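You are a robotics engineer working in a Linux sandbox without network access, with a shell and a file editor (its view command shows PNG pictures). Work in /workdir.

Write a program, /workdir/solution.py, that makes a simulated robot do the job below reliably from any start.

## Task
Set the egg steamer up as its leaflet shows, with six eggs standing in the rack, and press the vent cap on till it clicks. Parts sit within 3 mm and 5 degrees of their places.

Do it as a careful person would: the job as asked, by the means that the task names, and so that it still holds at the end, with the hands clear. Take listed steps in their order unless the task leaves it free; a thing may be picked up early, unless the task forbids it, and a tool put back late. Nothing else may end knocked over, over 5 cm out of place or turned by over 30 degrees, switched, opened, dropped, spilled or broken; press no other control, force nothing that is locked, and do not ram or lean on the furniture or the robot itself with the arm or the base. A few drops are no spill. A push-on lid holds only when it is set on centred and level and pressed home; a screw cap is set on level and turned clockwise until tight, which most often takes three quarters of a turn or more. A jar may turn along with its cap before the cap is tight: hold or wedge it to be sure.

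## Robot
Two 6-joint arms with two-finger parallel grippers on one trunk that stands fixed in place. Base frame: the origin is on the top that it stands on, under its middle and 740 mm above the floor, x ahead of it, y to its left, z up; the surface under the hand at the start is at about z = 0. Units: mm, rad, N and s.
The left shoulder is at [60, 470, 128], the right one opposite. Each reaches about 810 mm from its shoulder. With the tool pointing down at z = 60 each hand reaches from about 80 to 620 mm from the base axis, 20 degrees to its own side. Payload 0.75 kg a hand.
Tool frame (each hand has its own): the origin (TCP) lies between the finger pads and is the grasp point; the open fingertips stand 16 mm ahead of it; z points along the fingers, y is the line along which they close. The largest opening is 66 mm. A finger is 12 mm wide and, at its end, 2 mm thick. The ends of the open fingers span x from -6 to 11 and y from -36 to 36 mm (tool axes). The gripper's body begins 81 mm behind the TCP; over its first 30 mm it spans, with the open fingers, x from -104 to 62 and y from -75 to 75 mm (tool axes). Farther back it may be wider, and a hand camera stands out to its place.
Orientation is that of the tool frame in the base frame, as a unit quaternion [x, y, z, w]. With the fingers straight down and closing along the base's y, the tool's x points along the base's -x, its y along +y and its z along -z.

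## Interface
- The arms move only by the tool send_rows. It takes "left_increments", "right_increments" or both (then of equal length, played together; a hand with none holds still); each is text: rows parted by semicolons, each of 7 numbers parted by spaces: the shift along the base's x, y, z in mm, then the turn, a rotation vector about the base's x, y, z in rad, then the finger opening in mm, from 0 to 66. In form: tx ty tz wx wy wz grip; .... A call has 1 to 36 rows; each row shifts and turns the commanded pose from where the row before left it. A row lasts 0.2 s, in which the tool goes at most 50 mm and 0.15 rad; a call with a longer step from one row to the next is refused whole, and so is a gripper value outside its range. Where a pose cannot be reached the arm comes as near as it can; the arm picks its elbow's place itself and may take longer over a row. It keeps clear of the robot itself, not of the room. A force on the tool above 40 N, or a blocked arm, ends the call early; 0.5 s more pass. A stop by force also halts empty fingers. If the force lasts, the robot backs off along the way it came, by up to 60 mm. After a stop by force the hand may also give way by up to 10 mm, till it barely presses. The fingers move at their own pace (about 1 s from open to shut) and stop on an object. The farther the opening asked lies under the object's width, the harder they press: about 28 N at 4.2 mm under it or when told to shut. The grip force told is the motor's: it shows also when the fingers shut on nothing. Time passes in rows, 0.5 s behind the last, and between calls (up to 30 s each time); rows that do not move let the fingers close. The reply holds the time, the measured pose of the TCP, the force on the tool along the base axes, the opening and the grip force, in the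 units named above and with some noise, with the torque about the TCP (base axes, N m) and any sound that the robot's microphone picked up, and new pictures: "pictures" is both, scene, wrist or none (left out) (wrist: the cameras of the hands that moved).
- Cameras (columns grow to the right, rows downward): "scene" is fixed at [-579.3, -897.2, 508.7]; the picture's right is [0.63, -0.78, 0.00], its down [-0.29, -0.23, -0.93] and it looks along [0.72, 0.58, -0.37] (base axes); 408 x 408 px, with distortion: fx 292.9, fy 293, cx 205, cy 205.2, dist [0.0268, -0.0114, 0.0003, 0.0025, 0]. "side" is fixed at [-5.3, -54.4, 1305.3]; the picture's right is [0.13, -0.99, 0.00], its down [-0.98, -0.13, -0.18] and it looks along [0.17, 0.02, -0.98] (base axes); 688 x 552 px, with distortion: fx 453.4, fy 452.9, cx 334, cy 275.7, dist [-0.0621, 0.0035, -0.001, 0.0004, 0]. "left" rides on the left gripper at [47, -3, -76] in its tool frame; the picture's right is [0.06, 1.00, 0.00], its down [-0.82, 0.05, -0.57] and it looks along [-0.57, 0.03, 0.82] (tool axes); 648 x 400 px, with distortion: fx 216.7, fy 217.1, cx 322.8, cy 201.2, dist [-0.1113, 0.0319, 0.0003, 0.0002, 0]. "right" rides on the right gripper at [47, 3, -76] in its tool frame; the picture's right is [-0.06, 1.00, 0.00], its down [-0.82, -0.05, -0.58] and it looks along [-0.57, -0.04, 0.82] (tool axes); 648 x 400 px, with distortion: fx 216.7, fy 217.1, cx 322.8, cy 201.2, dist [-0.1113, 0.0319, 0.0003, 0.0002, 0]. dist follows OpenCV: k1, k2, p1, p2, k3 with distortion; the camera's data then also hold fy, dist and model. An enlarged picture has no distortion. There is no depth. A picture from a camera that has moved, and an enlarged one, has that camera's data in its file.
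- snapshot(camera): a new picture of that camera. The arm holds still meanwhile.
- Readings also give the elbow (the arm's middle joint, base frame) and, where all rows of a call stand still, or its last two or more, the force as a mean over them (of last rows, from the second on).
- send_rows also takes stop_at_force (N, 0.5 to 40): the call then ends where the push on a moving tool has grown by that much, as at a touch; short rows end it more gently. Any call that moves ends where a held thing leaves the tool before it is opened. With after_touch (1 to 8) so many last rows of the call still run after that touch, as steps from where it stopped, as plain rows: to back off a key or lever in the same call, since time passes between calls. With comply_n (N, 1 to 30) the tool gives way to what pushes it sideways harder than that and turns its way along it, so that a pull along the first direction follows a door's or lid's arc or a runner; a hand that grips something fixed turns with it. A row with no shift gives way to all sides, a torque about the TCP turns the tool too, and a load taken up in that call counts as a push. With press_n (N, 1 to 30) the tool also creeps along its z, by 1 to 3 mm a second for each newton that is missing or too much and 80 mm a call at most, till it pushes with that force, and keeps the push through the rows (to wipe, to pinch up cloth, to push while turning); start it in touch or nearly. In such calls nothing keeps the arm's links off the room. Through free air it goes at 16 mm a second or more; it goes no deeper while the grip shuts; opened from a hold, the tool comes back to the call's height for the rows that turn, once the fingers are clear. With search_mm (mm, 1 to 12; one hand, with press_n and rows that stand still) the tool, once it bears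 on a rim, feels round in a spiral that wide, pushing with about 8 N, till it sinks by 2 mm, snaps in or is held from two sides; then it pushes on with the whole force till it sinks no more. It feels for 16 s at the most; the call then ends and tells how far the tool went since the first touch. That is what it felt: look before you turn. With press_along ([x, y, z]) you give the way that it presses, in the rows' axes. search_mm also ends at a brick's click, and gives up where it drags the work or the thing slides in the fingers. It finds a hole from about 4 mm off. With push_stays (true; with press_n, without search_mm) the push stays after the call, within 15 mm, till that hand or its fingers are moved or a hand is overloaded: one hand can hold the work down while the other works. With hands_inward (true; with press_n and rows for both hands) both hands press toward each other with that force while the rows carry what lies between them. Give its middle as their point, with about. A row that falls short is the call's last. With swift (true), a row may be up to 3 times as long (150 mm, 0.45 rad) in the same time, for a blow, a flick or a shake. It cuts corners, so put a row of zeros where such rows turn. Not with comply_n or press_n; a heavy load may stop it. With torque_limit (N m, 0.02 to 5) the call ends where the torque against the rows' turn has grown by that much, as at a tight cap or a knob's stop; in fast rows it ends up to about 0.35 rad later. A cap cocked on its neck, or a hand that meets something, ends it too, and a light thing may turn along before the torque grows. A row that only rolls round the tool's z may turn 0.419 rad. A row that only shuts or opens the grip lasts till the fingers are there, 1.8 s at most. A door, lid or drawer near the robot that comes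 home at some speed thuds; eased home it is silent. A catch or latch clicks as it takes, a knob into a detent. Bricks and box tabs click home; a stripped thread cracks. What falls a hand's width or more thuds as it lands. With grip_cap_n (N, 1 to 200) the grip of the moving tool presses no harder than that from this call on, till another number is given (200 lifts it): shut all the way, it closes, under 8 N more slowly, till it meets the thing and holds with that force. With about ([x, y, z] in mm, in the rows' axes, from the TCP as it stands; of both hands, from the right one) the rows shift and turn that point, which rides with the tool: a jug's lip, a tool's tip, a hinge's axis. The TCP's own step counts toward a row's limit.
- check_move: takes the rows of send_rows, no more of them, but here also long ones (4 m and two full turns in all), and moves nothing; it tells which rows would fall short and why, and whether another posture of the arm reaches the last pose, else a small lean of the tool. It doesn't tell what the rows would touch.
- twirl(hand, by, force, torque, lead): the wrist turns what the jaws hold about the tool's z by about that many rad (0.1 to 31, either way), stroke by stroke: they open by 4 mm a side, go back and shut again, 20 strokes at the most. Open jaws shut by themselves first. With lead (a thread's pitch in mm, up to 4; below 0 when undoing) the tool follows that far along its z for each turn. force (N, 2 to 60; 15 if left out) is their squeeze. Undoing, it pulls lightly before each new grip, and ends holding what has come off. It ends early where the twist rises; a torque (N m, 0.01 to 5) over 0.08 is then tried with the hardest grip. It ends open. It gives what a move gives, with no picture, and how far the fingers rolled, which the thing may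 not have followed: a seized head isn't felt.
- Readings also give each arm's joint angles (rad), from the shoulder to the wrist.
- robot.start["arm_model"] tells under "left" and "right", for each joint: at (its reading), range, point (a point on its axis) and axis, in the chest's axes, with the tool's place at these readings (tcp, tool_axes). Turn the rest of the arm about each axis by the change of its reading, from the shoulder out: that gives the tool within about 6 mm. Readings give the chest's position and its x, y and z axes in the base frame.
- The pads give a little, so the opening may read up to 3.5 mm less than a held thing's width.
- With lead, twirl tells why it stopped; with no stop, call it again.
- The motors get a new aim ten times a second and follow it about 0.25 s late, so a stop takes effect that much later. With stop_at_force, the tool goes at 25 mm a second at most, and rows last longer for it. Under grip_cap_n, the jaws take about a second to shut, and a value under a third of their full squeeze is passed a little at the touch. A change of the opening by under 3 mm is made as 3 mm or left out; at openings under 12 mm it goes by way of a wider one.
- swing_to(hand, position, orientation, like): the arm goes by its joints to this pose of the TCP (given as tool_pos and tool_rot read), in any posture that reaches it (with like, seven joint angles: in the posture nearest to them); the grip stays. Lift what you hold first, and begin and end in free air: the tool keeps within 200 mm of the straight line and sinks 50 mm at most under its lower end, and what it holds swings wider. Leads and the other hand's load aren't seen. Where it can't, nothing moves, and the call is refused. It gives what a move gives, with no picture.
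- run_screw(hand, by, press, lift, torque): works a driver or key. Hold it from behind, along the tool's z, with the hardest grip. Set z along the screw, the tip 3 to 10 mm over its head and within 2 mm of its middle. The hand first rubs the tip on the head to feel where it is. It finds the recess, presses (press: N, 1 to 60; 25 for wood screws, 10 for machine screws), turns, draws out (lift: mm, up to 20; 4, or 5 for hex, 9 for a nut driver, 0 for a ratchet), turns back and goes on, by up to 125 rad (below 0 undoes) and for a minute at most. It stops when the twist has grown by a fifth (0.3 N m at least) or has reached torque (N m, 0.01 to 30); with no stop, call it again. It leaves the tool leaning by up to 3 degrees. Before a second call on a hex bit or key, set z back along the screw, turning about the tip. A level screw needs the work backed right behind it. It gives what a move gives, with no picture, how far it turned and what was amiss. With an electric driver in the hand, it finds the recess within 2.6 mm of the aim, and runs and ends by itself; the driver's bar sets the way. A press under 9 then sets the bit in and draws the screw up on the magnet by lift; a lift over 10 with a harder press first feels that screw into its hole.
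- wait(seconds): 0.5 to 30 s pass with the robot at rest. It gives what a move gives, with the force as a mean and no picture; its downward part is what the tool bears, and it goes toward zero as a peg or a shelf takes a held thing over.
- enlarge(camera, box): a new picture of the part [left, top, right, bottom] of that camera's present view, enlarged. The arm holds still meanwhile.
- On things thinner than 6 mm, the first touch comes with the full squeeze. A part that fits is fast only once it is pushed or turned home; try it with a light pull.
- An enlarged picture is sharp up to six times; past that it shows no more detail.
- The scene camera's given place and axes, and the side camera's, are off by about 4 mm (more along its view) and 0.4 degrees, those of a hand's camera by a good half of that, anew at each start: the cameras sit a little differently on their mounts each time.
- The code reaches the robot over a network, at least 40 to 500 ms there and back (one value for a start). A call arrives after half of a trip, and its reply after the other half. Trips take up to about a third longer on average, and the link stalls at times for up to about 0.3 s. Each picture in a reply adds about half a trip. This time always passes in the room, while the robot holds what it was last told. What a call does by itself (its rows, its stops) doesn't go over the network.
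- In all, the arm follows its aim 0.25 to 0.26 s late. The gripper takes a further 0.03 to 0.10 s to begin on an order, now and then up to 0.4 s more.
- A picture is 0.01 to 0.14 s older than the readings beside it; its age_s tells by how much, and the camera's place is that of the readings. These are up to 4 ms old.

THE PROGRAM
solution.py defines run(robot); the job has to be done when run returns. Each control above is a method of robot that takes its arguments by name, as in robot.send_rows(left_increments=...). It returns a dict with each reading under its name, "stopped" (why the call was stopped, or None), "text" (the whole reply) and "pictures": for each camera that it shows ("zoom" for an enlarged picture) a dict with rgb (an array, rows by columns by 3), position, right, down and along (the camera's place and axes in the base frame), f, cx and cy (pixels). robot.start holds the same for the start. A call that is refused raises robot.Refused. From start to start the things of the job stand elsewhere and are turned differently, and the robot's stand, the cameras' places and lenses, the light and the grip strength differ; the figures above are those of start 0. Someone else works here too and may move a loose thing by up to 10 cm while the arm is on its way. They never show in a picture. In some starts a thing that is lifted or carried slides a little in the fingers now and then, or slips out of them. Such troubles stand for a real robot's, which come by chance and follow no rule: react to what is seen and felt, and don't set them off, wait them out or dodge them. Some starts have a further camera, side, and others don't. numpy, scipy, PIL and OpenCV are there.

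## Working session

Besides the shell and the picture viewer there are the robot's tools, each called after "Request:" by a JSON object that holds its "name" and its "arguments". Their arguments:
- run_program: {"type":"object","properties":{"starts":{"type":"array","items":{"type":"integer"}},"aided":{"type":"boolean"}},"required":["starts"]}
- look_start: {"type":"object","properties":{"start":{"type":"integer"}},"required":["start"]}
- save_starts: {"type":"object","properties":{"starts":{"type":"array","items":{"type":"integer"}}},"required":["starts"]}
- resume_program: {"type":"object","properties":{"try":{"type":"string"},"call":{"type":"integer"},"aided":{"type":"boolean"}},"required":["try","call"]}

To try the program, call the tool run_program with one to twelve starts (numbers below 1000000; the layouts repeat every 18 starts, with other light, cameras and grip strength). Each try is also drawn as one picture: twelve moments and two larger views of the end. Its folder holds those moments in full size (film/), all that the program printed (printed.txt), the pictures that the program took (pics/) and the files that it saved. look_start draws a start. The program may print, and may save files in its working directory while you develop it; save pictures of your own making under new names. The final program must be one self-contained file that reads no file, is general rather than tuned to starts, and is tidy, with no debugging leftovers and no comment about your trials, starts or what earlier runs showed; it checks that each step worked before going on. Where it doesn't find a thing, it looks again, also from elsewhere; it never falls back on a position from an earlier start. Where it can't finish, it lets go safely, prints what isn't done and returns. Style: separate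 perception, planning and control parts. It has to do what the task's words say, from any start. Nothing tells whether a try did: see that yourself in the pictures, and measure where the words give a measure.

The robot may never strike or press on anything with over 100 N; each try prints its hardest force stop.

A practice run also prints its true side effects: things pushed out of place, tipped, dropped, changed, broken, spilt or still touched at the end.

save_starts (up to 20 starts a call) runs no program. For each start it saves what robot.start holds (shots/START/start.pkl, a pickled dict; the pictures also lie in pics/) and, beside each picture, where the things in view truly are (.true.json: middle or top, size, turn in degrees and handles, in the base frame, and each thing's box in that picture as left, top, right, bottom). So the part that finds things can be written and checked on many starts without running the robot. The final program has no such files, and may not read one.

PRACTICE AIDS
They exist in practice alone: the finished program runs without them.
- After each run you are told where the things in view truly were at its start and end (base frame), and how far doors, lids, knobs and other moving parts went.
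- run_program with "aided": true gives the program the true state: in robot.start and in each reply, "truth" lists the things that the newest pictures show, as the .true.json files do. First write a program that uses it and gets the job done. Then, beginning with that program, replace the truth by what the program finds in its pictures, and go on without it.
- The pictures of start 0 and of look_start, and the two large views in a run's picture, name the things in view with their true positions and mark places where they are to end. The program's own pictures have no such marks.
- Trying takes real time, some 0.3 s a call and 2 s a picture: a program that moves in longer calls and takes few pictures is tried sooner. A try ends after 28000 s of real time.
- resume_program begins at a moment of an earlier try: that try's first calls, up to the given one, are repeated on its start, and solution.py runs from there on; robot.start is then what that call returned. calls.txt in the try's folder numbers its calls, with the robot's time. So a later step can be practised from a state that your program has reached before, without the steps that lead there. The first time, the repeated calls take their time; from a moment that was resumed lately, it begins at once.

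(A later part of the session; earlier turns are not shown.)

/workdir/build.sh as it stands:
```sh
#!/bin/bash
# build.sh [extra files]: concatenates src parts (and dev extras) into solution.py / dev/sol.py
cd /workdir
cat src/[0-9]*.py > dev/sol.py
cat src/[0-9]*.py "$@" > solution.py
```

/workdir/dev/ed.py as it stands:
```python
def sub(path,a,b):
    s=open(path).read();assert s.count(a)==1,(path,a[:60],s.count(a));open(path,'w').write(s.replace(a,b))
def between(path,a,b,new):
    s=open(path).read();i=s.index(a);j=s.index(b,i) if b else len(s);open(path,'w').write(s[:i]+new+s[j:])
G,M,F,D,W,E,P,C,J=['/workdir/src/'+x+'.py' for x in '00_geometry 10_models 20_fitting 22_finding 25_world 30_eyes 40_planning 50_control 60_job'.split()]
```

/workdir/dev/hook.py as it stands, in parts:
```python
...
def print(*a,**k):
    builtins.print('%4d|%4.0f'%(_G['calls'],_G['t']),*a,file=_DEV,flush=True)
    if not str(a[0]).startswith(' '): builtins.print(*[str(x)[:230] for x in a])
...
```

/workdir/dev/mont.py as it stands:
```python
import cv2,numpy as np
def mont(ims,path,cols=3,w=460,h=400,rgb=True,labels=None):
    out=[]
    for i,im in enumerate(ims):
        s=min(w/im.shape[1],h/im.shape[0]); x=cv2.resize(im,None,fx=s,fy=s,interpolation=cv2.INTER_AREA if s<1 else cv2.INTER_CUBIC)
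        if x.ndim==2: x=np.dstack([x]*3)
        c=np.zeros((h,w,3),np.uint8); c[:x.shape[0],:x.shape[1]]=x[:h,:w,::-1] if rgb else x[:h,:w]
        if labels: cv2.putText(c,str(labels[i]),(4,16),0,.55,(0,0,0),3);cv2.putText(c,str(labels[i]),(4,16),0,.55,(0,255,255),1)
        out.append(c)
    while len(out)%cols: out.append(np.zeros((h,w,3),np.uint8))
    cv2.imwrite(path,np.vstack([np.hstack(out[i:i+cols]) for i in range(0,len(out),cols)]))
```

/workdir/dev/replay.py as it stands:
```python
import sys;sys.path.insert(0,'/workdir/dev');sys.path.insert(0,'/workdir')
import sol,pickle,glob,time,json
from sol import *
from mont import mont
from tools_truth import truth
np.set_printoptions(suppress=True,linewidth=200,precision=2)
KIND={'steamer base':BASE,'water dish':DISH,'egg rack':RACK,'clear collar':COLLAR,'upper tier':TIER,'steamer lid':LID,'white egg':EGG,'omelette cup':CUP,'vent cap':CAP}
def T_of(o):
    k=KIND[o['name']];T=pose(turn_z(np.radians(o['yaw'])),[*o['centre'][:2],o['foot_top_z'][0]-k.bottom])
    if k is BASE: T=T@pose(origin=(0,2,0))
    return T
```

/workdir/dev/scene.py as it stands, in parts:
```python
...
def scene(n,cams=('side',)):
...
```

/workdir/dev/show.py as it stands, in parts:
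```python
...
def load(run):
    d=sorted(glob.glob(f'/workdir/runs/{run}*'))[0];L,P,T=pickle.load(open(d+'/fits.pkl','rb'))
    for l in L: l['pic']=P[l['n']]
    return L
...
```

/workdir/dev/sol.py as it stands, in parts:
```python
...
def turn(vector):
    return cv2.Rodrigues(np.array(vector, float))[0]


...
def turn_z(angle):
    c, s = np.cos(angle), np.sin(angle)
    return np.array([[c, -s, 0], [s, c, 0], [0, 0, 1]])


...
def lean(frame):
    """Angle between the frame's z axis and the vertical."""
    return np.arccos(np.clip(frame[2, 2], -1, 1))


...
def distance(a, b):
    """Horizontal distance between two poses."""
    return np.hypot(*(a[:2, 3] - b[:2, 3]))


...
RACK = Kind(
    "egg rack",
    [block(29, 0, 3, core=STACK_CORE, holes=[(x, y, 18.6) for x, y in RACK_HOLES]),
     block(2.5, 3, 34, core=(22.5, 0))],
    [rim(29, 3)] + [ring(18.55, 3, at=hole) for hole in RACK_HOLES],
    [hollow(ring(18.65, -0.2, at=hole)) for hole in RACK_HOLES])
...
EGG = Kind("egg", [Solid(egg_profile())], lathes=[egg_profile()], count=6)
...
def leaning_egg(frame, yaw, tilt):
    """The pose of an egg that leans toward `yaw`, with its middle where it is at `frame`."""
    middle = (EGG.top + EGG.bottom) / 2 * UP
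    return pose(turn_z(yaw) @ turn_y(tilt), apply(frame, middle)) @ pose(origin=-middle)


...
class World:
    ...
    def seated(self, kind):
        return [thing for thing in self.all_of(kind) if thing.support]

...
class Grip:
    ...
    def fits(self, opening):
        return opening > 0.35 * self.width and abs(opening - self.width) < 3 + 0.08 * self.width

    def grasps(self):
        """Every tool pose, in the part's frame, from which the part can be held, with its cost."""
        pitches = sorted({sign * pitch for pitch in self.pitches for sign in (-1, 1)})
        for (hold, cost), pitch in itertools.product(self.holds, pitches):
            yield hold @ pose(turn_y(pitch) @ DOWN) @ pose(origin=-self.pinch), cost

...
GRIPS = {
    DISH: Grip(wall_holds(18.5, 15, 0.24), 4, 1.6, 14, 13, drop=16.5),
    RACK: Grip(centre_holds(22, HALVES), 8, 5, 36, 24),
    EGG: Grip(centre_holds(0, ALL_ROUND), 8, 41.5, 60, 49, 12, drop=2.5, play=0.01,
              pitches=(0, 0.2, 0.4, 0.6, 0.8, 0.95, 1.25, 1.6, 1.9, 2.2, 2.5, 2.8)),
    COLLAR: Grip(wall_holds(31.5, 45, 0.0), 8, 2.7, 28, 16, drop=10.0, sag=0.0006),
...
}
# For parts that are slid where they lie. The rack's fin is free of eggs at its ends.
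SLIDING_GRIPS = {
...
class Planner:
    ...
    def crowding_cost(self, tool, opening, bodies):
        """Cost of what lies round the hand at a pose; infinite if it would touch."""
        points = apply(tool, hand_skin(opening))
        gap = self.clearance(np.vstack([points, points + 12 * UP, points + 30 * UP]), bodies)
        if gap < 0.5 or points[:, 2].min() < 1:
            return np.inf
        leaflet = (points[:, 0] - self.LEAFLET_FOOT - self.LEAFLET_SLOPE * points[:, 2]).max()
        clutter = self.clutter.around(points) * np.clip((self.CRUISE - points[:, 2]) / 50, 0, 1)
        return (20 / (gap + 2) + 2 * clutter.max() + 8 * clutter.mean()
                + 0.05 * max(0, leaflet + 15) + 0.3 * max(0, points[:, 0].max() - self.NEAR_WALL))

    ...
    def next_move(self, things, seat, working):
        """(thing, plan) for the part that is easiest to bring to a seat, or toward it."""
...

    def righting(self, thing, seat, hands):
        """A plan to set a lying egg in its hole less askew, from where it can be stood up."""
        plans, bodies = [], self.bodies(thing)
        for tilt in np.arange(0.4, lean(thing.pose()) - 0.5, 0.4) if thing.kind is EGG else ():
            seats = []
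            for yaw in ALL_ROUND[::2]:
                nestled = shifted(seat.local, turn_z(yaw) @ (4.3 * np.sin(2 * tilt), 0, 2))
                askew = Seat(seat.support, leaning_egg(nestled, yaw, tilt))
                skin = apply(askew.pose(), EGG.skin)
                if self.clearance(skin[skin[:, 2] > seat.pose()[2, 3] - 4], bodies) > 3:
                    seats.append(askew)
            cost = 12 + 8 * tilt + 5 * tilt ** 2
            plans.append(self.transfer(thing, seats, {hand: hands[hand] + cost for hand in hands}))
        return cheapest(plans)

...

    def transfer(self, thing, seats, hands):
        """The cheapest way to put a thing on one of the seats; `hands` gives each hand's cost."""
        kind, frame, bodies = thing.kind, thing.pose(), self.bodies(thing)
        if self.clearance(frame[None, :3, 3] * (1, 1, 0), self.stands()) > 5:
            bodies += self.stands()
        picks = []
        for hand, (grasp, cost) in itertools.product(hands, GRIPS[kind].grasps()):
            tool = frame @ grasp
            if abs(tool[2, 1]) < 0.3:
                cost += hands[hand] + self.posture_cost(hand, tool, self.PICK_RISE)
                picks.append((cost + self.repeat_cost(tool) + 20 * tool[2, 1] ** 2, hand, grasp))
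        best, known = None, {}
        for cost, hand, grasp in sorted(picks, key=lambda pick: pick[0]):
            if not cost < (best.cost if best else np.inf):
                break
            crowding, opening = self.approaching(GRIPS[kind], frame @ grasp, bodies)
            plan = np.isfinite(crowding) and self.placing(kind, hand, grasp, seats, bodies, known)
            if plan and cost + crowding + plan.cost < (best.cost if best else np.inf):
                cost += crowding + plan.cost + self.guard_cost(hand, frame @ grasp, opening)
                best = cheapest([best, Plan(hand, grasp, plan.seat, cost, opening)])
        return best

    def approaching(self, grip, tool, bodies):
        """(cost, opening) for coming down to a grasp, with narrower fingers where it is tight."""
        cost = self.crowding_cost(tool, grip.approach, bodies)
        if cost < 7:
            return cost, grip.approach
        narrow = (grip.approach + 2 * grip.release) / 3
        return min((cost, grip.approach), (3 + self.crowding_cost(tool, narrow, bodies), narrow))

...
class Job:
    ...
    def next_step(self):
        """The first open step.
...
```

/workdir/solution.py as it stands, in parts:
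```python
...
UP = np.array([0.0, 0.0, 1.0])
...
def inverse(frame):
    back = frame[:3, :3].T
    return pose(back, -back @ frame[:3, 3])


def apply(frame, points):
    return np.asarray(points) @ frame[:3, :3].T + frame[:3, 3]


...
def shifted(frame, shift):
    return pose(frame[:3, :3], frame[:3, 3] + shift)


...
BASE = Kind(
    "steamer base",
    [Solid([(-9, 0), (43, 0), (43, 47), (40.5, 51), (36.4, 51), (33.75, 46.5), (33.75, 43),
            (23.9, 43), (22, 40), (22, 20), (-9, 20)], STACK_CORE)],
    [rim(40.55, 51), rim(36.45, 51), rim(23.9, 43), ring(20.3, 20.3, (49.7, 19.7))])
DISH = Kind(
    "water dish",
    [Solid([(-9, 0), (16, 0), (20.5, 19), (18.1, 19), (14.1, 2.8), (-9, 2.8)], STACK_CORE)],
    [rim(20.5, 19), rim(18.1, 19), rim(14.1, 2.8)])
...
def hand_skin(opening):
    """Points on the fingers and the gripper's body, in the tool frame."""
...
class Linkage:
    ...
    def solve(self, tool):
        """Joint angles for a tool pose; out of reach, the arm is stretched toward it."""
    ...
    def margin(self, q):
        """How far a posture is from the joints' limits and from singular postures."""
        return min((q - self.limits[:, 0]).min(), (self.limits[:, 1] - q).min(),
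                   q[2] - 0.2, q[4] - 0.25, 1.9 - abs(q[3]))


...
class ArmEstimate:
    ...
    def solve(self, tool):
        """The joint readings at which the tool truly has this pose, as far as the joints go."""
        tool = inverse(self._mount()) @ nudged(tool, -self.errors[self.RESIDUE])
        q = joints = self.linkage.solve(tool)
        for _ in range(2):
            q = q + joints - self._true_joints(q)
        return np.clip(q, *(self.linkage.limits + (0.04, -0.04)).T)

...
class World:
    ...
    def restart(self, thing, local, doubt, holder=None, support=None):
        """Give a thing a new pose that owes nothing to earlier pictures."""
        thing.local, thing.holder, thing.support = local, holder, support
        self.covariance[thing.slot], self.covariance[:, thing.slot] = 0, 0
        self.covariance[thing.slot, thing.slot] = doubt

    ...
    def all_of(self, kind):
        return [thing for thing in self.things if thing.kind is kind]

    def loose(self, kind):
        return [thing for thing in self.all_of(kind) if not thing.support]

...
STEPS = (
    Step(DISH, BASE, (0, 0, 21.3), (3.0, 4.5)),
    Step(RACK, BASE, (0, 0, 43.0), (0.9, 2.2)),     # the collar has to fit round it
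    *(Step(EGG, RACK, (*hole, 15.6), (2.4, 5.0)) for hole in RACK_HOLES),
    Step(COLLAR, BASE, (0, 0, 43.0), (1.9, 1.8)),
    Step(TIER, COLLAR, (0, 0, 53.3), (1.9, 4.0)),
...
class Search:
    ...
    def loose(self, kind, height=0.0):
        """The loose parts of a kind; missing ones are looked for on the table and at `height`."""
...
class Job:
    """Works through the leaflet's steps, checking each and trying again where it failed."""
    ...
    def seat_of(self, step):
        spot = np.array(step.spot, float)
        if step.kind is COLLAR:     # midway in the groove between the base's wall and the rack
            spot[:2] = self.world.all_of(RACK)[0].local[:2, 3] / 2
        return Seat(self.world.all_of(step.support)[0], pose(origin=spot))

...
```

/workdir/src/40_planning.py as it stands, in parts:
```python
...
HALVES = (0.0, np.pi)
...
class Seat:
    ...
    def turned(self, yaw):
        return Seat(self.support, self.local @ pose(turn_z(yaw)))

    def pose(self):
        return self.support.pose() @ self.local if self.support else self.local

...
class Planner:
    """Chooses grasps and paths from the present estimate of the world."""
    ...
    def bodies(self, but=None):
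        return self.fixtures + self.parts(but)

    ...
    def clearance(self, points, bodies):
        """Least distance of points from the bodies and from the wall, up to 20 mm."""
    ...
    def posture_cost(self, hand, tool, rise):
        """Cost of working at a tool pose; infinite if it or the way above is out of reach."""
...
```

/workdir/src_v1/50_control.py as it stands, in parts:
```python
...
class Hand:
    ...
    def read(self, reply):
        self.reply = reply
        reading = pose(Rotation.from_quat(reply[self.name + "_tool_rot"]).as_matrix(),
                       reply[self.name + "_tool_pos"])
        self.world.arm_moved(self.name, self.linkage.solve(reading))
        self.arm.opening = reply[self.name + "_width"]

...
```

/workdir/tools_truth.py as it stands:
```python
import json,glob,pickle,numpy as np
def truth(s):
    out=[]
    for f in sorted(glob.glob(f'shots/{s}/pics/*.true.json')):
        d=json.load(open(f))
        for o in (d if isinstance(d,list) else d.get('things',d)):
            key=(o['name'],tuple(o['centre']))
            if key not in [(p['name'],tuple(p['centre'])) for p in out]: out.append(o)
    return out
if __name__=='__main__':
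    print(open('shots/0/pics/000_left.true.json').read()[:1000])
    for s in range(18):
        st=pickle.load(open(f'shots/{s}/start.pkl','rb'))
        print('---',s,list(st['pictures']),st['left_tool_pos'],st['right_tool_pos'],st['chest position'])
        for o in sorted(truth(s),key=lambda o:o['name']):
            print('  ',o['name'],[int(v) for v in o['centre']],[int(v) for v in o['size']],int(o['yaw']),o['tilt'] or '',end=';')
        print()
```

```bash
cd /workdir; W=1500 python dev/show.py 043_start360007 173 180 184 186 188 210 -n; python - <<'E'
import sys;sys.path.insert(0,'/workdir/dev')
from replay import *
M=pickle.load(open('/workdir/runs/043_start360007/moves.pkl','rb'))
for m in M:
    if 172<=m['call']<=188: print(m['call'],m['t'],m['n'],'err',m['err'][:3],np.degrees(m['err'][3:]),'way',m['way'][:3],np.degrees(m['way'][3:]),'F',m['F'],'q',m['q'])
L,P,T=pickle.load(open('/workdir/runs/043_start360007/fits.pkl','rb'))
for c,t,tr in T:
    if 170<c<205: print(c,[(o['name'][-4:],o['centre'],o['tilt'],o['yaw']) for o in tr if o['name'] in('white egg','egg rack') and o['centre'][1]<50 and o['centre'][1]>-80])
for l in L:
    if l['n']==180 and l['kind']=='egg': print(l['tool'].round(2), l['T'].round(2));break
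E
```

```text
172 446.5 82 err [ 0.28 -0.33  0.12] [ 0.12  0.   -0.55] way [-255.79 -456.85   37.23] [  0.44  -0.37 121.13] F [0.6, -2.0, 2.4] q [-1.42  0.87  0.83  0.02  1.44  2.  ]
174 449.7 1 err [ 1.26 -0.89  0.38] [-0.04 -0.19 -0.24] way [  0.62  -0.3  -10.22] [2.81 4.56 0.73] F [-2.7, 12.5, -2.8] q [-1.39  0.93  0.74 -0.05  1.52  2.03]
176 453.2 1 err [ 0.8  -0.3   0.63] [-0.09  0.04 -0.09] way [ -1.25   0.74 -16.32] [ 0.31 -0.19  0.23] F [3.1, -8.9, 9.9] q [-1.39  0.94  0.78 -0.04  1.48  2.03]
177 456.6 2 err [-0.59 -0.39  0.74] [ 0.01 -0.09  0.02] way [-0.8   0.3  -0.63] [ 0.09 -0.04  0.09] F [1.8, -8.0, 7.5] q [-1.4   0.94  0.78 -0.04  1.48  2.02]
178 460.0 2 err [ 0.2  -0.79  0.63] [-0.1  -0.08  0.02] way [ 0.59  0.39 -0.74] [-0.01  0.09 -0.02] F [0.5, -2.5, 7.2] q [-1.39  0.95  0.78 -0.04  1.48  2.02]
179 463.4 2 err [ 0.1  -0.29  0.64] [ 0.13 -0.11  0.01] way [-0.2   0.79 -0.63] [ 0.1   0.08 -0.02] F [0.3, -2.7, 6.9] q [-1.4   0.95  0.77 -0.04  1.48  2.02]
182 469.6 3 err [ 0.01  1.04 -0.48] [ 0.13 -0.02  0.12] way [ 0.  0. 45.] [0. 0. 0.] F [0.2, -3.1, -5.5] q [-1.39  0.92  0.67 -0.05  1.61  2.01]
183 472.5 7 err [-0.72  0.77 -3.3 ] [ 0.13 -0.13  0.01] way [106.21  23.59  35.83] [-2.22  6.48 28.62] F [1.4, -3.1, -0.9] q [-1.14  0.9   0.61 -0.18  1.66  1.75]
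185 484.5 7 err [ 0.03 -2.32 -1.71] [ 0.13 -0.06 -0.11] way [-129.73   79.12    3.3 ] [-0.2   0.   89.99] F [1.0, -9.5, 1.5] q [-1.45  0.33  1.51  0.05  1.1  -0.12]
187 489.1 7 err [-0.28  1.96  9.71] [-0.8  -0.49  0.22] way [  56.3  -110.44   35.11] [11.02  2.72 -3.  ] F [-3.2, 17.5, -5.9] q [-1.36  0.97  0.31  0.03  1.84  0.03]
173 [('rack', [176.0, -60.0, 60.0], 0, -104.0), (' egg', [147.0, -53.0, 92.0], 4, 121.0)]
175 [('rack', [176.0, -60.0, 60.0], 0, -104.0), (' egg', [150.0, -54.0, 82.0], 5, 121.0)]
180 [('rack', [176.0, -60.0, 60.0], 0, -104.0), (' egg', [148.0, -53.0, 66.0], 5, 122.0)]
184 [('rack', [175.0, -64.0, 60.0], 0, -104.0), (' egg', [148.0, -54.0, 63.0], 32, 128.0)]
186 [('rack', [175.0, -64.0, 60.0], 0, -104.0), (' egg', [148.0, -54.0, 63.0], 32, 128.0)]
188 [('rack', [175.0, -64.0, 60.0], 0, -104.0), (' egg', [148.0, -54.0, 63.0], 32, 128.0)]
192 [('rack', [175.0, -64.0, 60.0], 0, -104.0), (' egg', [148.0, -54.0, 63.0], 32, 128.0)]
202 [('rack', [175.0, -61.0, 60.0], 0, -104.0), (' egg', [149.0, -51.0, 63.0], 32, 128.0)]
[[  0.97  -0.24  -0.07 142.16]
 [ -0.23  -0.97   0.06 -54.36]
 [ -0.08  -0.04  -1.    64.51]
 [  0.     0.     0.     1.  ]] [[ -0.52  -0.86   0.   143.83]
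 [  0.86  -0.52   0.   -54.42]
 [ -0.     0.     1.    62.13]
 [  0.     0.     0.     1.  ]]
```

View /workdir/tmp/m0.png

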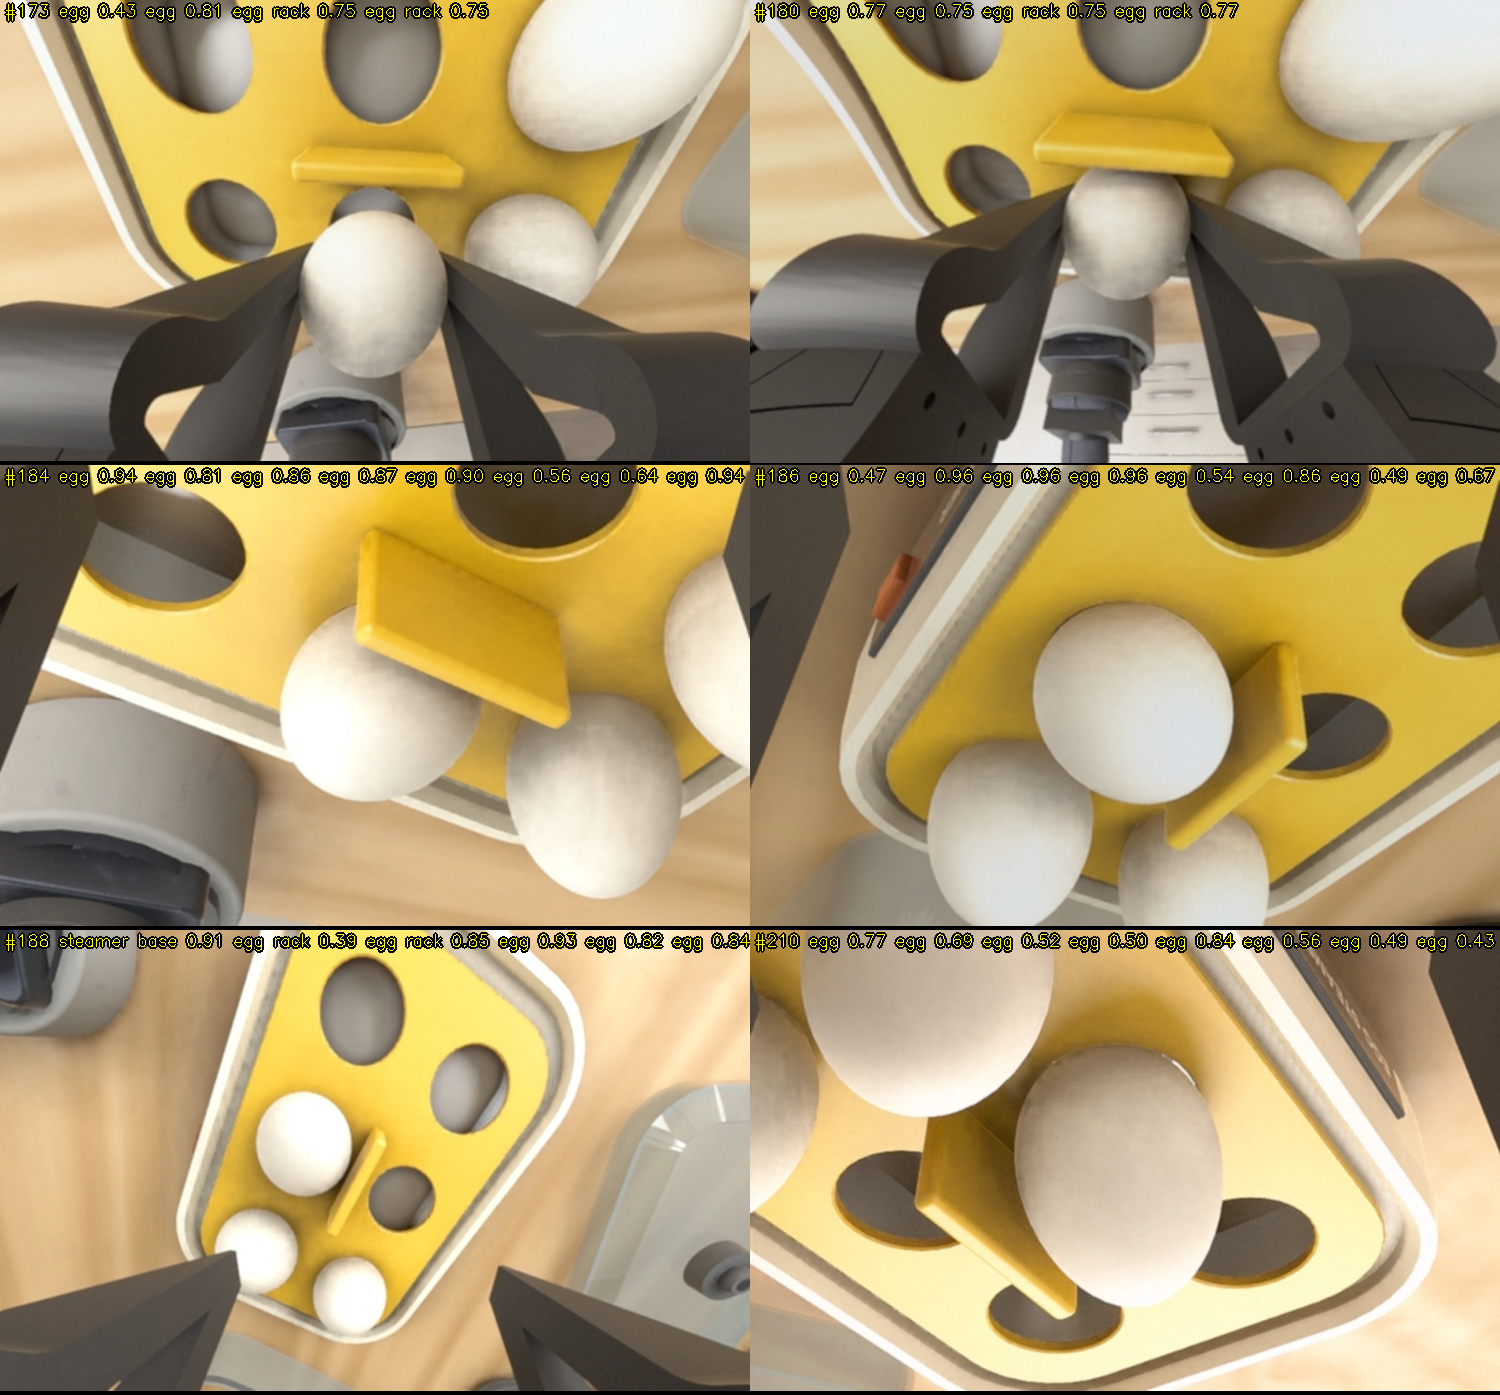

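```bash
cd /workdir/dev; cp ../solution.py ../tmp/solution_043_hook.py; cp -r ../src ../tmp/src_043; cat > dishtest.py <<'E'
from scene import *
L,PI,TR=pickle.load(open('/workdir/runs/043_start360043/fits.pkl','rb'))
W,C,O,S=scene(7);P=Planner(W,C,lambda *a:True);J=Job.__new__(Job);J.world=W;J.off_place=set()
b=[l for l in L if l['kind']==BASE.name and l['known'] and l['n']<34 and l['T'] is not None][-1];W.all_of(BASE)[0].local=b['T'];print(b['T'][:3,3])
t=W.loose(DISH)[0];seat=J.seat_of(STEPS[0])
for n in (33,69,95,121):
    ls=[l for l in L if l['n']==n and l['held']]
    if not ls: continue
    l=ls[0];loc=inverse(l['tool'])@l['T'];W.restart(t,loc,np.eye(6),holder=W.arms['left']);g=inverse(loc);print(n,'grasp',g[:3,3],'roll %.2f'%g[2,1])
    for yaw in HALVES:
        for ex in (0,4):
            T=shifted(seat.turned(yaw).pose()@g,(16.5+ex)*UP);p=apply(T,hand_skin(13));p=np.vstack([p,p+12*UP,p+30*UP])
            a=W.arms['left'];print('  yaw %.1f ex %d post %.1f margin %.2f roll %.2f'%(yaw,ex,P.posture_cost('left',T,35),a.linkage.margin(a.solve(T)),T[2,1]),[(k.name,round(P.clearance(p,[(k,f)]),1)) for k,f in P.bodies() if P.clearance(p,[(k,f)])<10])
E
python dishtest.py; sed -n 306,330p ../src/40_planning.py; grep -n "ALL_ROUND =" ../src/*.py
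```

```text
[175.13 -59.71   0.08]
33 grasp [  3.31 -55.01  25.04] roll 0.25
  yaw 0.0 ex 0 post inf margin -0.20 roll 0.25 [('steamer base', np.float64(2.2))]
  yaw 0.0 ex 4 post inf margin -0.20 roll 0.25 [('steamer base', np.float64(6.2))]
  yaw 3.1 ex 0 post 2.7 margin 0.62 roll 0.25 [('mast', np.float64(-2.0)), ('steamer base', np.float64(2.2))]
  yaw 3.1 ex 4 post 2.7 margin 0.62 roll 0.25 [('mast', np.float64(-2.0)), ('steamer base', np.float64(6.2))]
69 grasp [ -2.12 -55.13  26.54] roll -0.25
  yaw 0.0 ex 0 post inf margin -0.20 roll -0.25 [('steamer base', np.float64(3.8))]
  yaw 0.0 ex 4 post inf margin -0.20 roll -0.25 [('steamer base', np.float64(7.8))]
  yaw 3.1 ex 0 post 4.7 margin 0.10 roll -0.25 [('mast', np.float64(-0.8)), ('steamer base', np.float64(3.8))]
  yaw 3.1 ex 4 post 4.6 margin 0.11 roll -0.25 [('mast', np.float64(-0.8)), ('steamer base', np.float64(7.8))]
95 grasp [ -2.86 -55.15  25.9 ] roll -0.26
  yaw 0.0 ex 0 post inf margin -0.20 roll -0.26 [('steamer base', np.float64(3.0))]
  yaw 0.0 ex 4 post inf margin -0.20 roll -0.26 [('steamer base', np.float64(7.0))]
  yaw 3.1 ex 0 post 4.8 margin 0.09 roll -0.26 [('mast', np.float64(-1.8)), ('steamer base', np.float64(3.0))]
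  yaw 3.1 ex 4 post 4.8 margin 0.10 roll -0.26 [('mast', np.float64(-1.8)), ('steamer base', np.float64(7.0))]
121 grasp [ -2.48 -55.23  26.57] roll -0.26
  yaw 0.0 ex 0 post inf margin -0.20 roll -0.25 [('steamer base', np.float64(3.8))]
  yaw 0.0 ex 4 post inf margin -0.20 roll -0.25 [('steamer base', np.float64(7.8))]
  yaw 3.1 ex 0 post 4.7 margin 0.10 roll -0.26 [('mast', np.float64(-1.5)), ('steamer base', np.float64(3.8))]
  yaw 3.1 ex 4 post 4.7 margin 0.10 roll -0.26 [('mast', np.float64(-1.5)), ('steamer base', np.float64(7.8))]
                plan = cheapest([plan, self.relay(thing, seat), self.righting(thing, seat, hands)])
            if plan:
                moves.append((thing, plan))
            if plan and plan.cost < 8:
                break
        return min(moves, default=(None, None), key=lambda move: move[1].cost)

    def nearest_hand(self, frame):
        arms = self.world.arms
        return min(arms, key=lambda hand: distance(pose(origin=arms[hand].linkage.shoulder), frame))

    def relay(self, thing, seat):
        """A plan to put a thing down where the hand that is nearest to its seat can take it."""
        arms, frame, taker = self.world.arms, thing.pose(), self.nearest_hand(seat.pose())
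        efforts = {hand: self.reach_cost(hand, frame[:3, 3]) + 3 * (hand != taker) for hand in arms}
        cost = self.RELAY_COST * (1 + self.relays[thing])
        for giver in sorted(efforts, key=efforts.get):
            spots = self.free_spots(thing, {giver, taker})
            plans = [self.transfer(thing, spots, {giver: cost})]
            if thing.kind is EGG and lean(frame) > 1:   # pointing at the arm, it is easily stood up
                places = [spot.local[:3, 3] - 4 * UP for spot in spots]
                turns = [turn_z(bearing(place, arms[giver].linkage.shoulder)) for place in places]
                lying = [Seat(None, pose(yaw @ turn_y(1.58), place))
                         for yaw, place in zip(turns, places)]
                plans.append(self.transfer(thing, lying, {giver: 2.5 * cost}))
../src/00_geometry.py:30:ALL_ROUND = tuple(np.arange(24) * np.pi / 12)
```

```bash
cd /workdir/dev; cat > e72.py <<'E'
from ed import *
sub(P,'''# For parts that are slid where they lie.''','''# For an egg that leans in a tight place: held askew, so that the fingers stay more upright.
ASKEW_GRIP = replace(GRIPS[EGG], depth=5, pitches=(0, 0.2, 0.4, 0.6, 0.8), holds=[
    (pose(turn_z(yaw) @ turn((roll, 0, 0))), 20 * abs(roll))
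    for yaw in ALL_ROUND for roll in (-0.32, -0.16, 0.16, 0.32)])
# For parts that are slid where they lie.''')
sub(P,'''self.righting(thing, seat, hands)])
            if plan:
''','''self.righting(thing, seat, hands)])
            if not plan and thing.kind is EGG:
                plan = (self.transfer(thing, [seat], hands, ASKEW_GRIP)
                        or self.righting(thing, seat, hands, ASKEW_GRIP))
            if plan:
''')
sub(P,'''    def righting(self, thing, seat, hands):''','''    def righting(self, thing, seat, hands, grip=None):''')
sub(P,'''            cost = 12 + 8 * tilt + 5 * tilt ** 2
            plans.append(self.transfer(thing, seats, {hand: hands[hand] + cost for hand in hands}))
''','''            costs = {hand: hands[hand] + 12 + 8 * tilt + 5 * tilt ** 2 for hand in hands}
            plans.append(self.transfer(thing, seats, costs, grip))
''')
sub(P,'''    def transfer(self, thing, seats, hands):''','''    def transfer(self, thing, seats, hands, grip=None):''')
sub(P,'''        picks = []
        for hand, (grasp, cost) in itertools.product(hands, GRIPS[kind].grasps()):''','''        picks, grip = [], grip or GRIPS[kind]
        for hand, (grasp, cost) in itertools.product(hands, grip.grasps()):''')
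sub(P,'''self.approaching(GRIPS[kind], frame @ grasp, bodies)''','''self.approaching(grip, frame @ grasp, bodies)''')
sub(P,'''        return (20 / (gap + 2) + 2 * clutter.max() + 8 * clutter.mean()
''','''        tight = max(0, 5 - self.clearance(points, self.fixtures)) if gap < 5 else 0
        return (20 / (gap + 2) + 2 * tight + 2 * clutter.max() + 8 * clutter.mean()
''')
E
PYTHONPATH=. python e72.py; cd ..; ./build.sh; cd dev; cat > leantest.py <<'E'
from scene import *
n=int(sys.argv[1]);t00=time.time()
W,C,O,S=scene(n);o=[o for o in O if 'stand' in o['name']][0];C.stand=pose(turn_z(np.radians(o['yaw'])),(*o['centre'][:2],0))
P=Planner(W,C,lambda *a:True);J=Job.__new__(Job);J.world=W;J.off_place=set()
t,plan=P.next_move(W.loose(DISH),J.seat_of(STEPS[0]),'left');print('dish',plan.hand,round(plan.cost,1),round(np.pi-lean(t.pose()@plan.grasp),2),plan.grasp[:3,3])
k=0
while J.next_step().kind in (DISH,RACK,EGG):
    step=J.next_step();seat=J.seat_of(step)
    t=min(W.loose(step.kind),key=lambda t:distance(t.pose(),seat.pose()))
    if step.kind is EGG:
        k+=1
        if str(k) in sys.argv[2]:
            for tilt in eval(sys.argv[3]):
                out='egg %d %s lean %.2f:'%(k,step.spot[:2],tilt)
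                for yaw in np.arange(4)*np.pi/2+float(sys.argv[4]):
                    loc=leaning_egg(shifted(seat.local,turn_z(yaw)@(3*np.sin(2*tilt),0,1)),yaw,tilt)
                    W.restart(t,seat.support.pose()@loc,np.eye(6));c=time.process_time()
                    _,p=P.next_move([t],seat,'left')
                    out+=' | '+('NONE' if not p else '%s %.0f r%.2f %s'%(p.hand[0],p.cost,p.grasp[2,1],'' if p.seat.final else 'step'))+' %.0fs'%(time.process_time()-c)
                print(out,flush=True)
    W.restart(t,seat.local,np.eye(6),support=seat.support)
E
(timeout 170 python leantest.py 7 346 "(0.56,0.9)" 0 > ../tmp/w1.txt 2>&1 & timeout 170 python leantest.py 4 346 "(0.35,0.56)" 0 > ../tmp/w2.txt 2>&1; wait); cat ../tmp/w1.txt ../tmp/w2.txt
```

```text
dish left 13.0 0.28 [-4.76 55.21 26.09]
egg 3 (0, -29) lean 0.56: | l 32 r-0.31  4s | l 16 r0.00  1s | l 24 r0.31  6s | l 16 r0.00  1s
egg 3 (0, -29) lean 0.90: | NONE 4s | l 21 r0.00  1s | NONE 4s | l 25 r0.00  3s
egg 4 (0, 29) lean 0.56: | r 33 r-0.31  4s | l 17 r0.00  1s | l 24 r-0.31  5s | l 16 r0.00  1s
egg 4 (0, 29) lean 0.90: | NONE 4s | r 24 r0.00  4s | NONE 4s | l 21 r0.00  1s
egg 6 (-59, 29) lean 0.56: | l 16 r0.00  1s | l 15 r0.00  1s | l 16 r0.00  1s | l 16 r0.00  1s
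egg 6 (-59, 29) lean 0.90: | l 22 r0.00  2s | l 21 r0.00  1s | l 21 r0.00  1s | l 21 r0.00  1s
dish left 10.9 0.24 [-3.   55.35 26.66]
egg 3 (0, 29) lean 0.35: | l 18 r-0.16  6s | l 13 r0.00  1s | l 15 r0.16  5s | l 14 r0.00  1s
egg 3 (0, 29) lean 0.56: | r 33 r-0.31  5s | l 16 r0.00  1s | l 25 r0.31  5s | l 17 r0.00  1s
egg 4 (0, -29) lean 0.35: | l 18 r0.16  7s | l 13 r0.00  1s | l 14 r-0.16  5s | l 13 r0.00  1s
egg 4 (0, -29) lean 0.56: | l 30 r0.31  4s | l 16 r0.00  1s | l 24 r-0.31  5s | l 16 r0.00  1s
egg 6 (-59, -29) lean 0.35: | l 14 r0.00  1s | l 13 r0.00  1s | l 14 r0.00  1s | l 13 r0.00  1s
egg 6 (-59, -29) lean 0.56: | l 16 r0.00  1s | l 16 r0.00  1s | l 16 r0.00  1s | l 15 r0.00  1s
```

```bash
cd /workdir; cat > tmp/tips.py <<'E'
import glob,re,pickle,numpy as np
np.set_printoptions(suppress=True,precision=1,linewidth=200)
rows=[]
for d in sorted(glob.glob('runs/0[34][0-9]_*')):
    try: L=open(d+'/dev.txt').read().split('\n'); M={m['call']:m for m in pickle.load(open(d+'/moves.pkl','rb'))}
    except Exception: continue
    held=mis=rel=plan=None;nset=0
    for l in L:
        if 'PLAN egg [' in l: plan=l
        if '-> egg  |' in l: held=l
        if 'misfit egg' in l: mis=l;h=held
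        if 'settle 0.5' in l: nset=l.split('calls')[1].split()[0]
        if 'fingers (49' in l: rel=int(l.split('|')[0]);w=float(l.split(')')[1].split()[0])
        m=re.search(r'STANCE seated.*true tilt (\d+)',l)
        if m and rel and mis and int(mis.split('|')[0])==rel-1:
            t0=int(re.search(r'true tilt (\d+)',h).group(1));mv=M.get(rel+1)
            rows.append((int(m.group(1)),t0,d[5:],rel,plan.split('cost')[1],mis.split('misfit egg')[1],w,nset,mv and mv['err'][:3],mv and mv['q'][[0,1,2,5]]));rel=None
print(len(rows))
t=np.array([r[:2] for r in rows]);print('after-before',np.percentile(t[:,0]-t[:,1],[50,75,90,95,99]),'after',np.percentile(t[:,0],[50,75,90,95,99]))
for r in sorted(rows,key=lambda r:r[1]-r[0])[:14]: print(*r)
print('widths',np.percentile([r[6] for r in rows],[0,5,50,95,100]))
E
python tmp/tips.py
```

```text
279
after-before [1.  1.  2.  2.  6.7] after [ 1.   2.   3.   4.  94.8]
32 5 043_start360007 181  6.3 tilt 0.00   [0.2 0.8] [-0.  -0.2  3.2] 48.6 4 [ 0.   1.  -0.5] [-1.4  0.9  0.7  2. ]
68 56 036_start9 656  40.6 tilt 0.27   [0.5 0.1] [-2.6 -0.9  0.8] 48.9 1 [-0.2  0.6  1.7] [-1.   0.8  0.9 -1.1]
73 64 036_start9 712  42.7 tilt 0.30   [0.7 0.9] [-3.  -0.7  1.8] 48.9 1 [-0.3 -0.3 -0.4] [-1.   0.4  1.6 -1.9]
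51 45 036_start11 1230  35.8 tilt 0.31   [0.5 1.4] [-1.3 -0.   3.2] 49.0 4 [ 3.1  1.3 -0.3] [-0.9  0.7  1.1 -1.5]
4 1 037_start20 258  7.1 tilt 0.00   [ 0.4 -0. ] [0.2 0.4 2.4] 48.7 4 [-0.5 -0.2 -1.4] [1.1 0.1 1.9 1.2]
3 0 037_start34 209  8.6 tilt 0.20   [0.8 0.1] [0.7 0.1 2.5] 49.0 4 [ 1.3 -2.1  2.7] [-1.2  0.9  0.6 -0.8]
3 0 038_start404 284  7.3 tilt 0.00   [0.5 1.1] [-0.4 -0.2  3.5] 48.8 1 [-0.6  0.6 -0.5] [-1.2  1.1  0.4  0.4]
4 1 039_start3600 266  18.2 tilt 0.40   [0.5 0.1] [ 0.2 -0.4  2.5] 48.5 3 [  0.1   1.3 -10.8] [-1.4  1.1  0.4  2.8]
4 1 041_start91802 337  16.9 tilt 0.40   [0.6 1.6] [ 0.4 -0.4  4. ] 48.8 4 [-0.5 -0.6  0.5] [-1.4  1.   0.6 -0.2]
3 0 043_start360025 327  16.6 tilt 0.16   [ 0.3 -0. ] [-0.2 -0.2  2.4] 49.0 2 [ 0.3  0.1 -0.2] [-1.3  0.6  1.2 -0.2]
2 0 035_start6 198  33.2 tilt 0.88   [ 0.2 -0.2] [-0.1 -0.   2.2] 48.8 2 [0.2 0.5 2.5] [0.9 0.9 0.9 1. ]
3 1 036_start1 324  6.9 tilt 0.00   [0.6 0.5] [-0.6  0.1  2.8] 48.6 3 [ 0.4 -0.7  0.4] [-1.3  0.7  1.1 -1.2]
2 0 037_start29 189  7.4 tilt 0.00   [ 0.3 -0.1] [0.2 0.2 2.4] 48.9 3 [ 0.  -1.   3.3] [-1.2  0.9  0.6 -0.8]
7 5 037_start33 295  10.6 tilt 0.20   [0.2 0.4] [0.2 0.  2.8] 48.7 2 [ 0.3 -0.2  1. ] [-1.2  0.9  0.7 -0.4]
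widths [48.4 48.6 48.8 49.4 49.6]
```

```bash
cd /workdir && cp solution.py tmp/sol_check.py && ./build.sh && cmp solution.py tmp/sol_check.py && echo same && wc -l solution.py && awk 'length>100' src/*.py | head && python -c "import solution; print('ok')" && grep -nE "open\(|pickle|truth|\.json" solution.py | head
```

```text
same
2637 solution.py
ok
```

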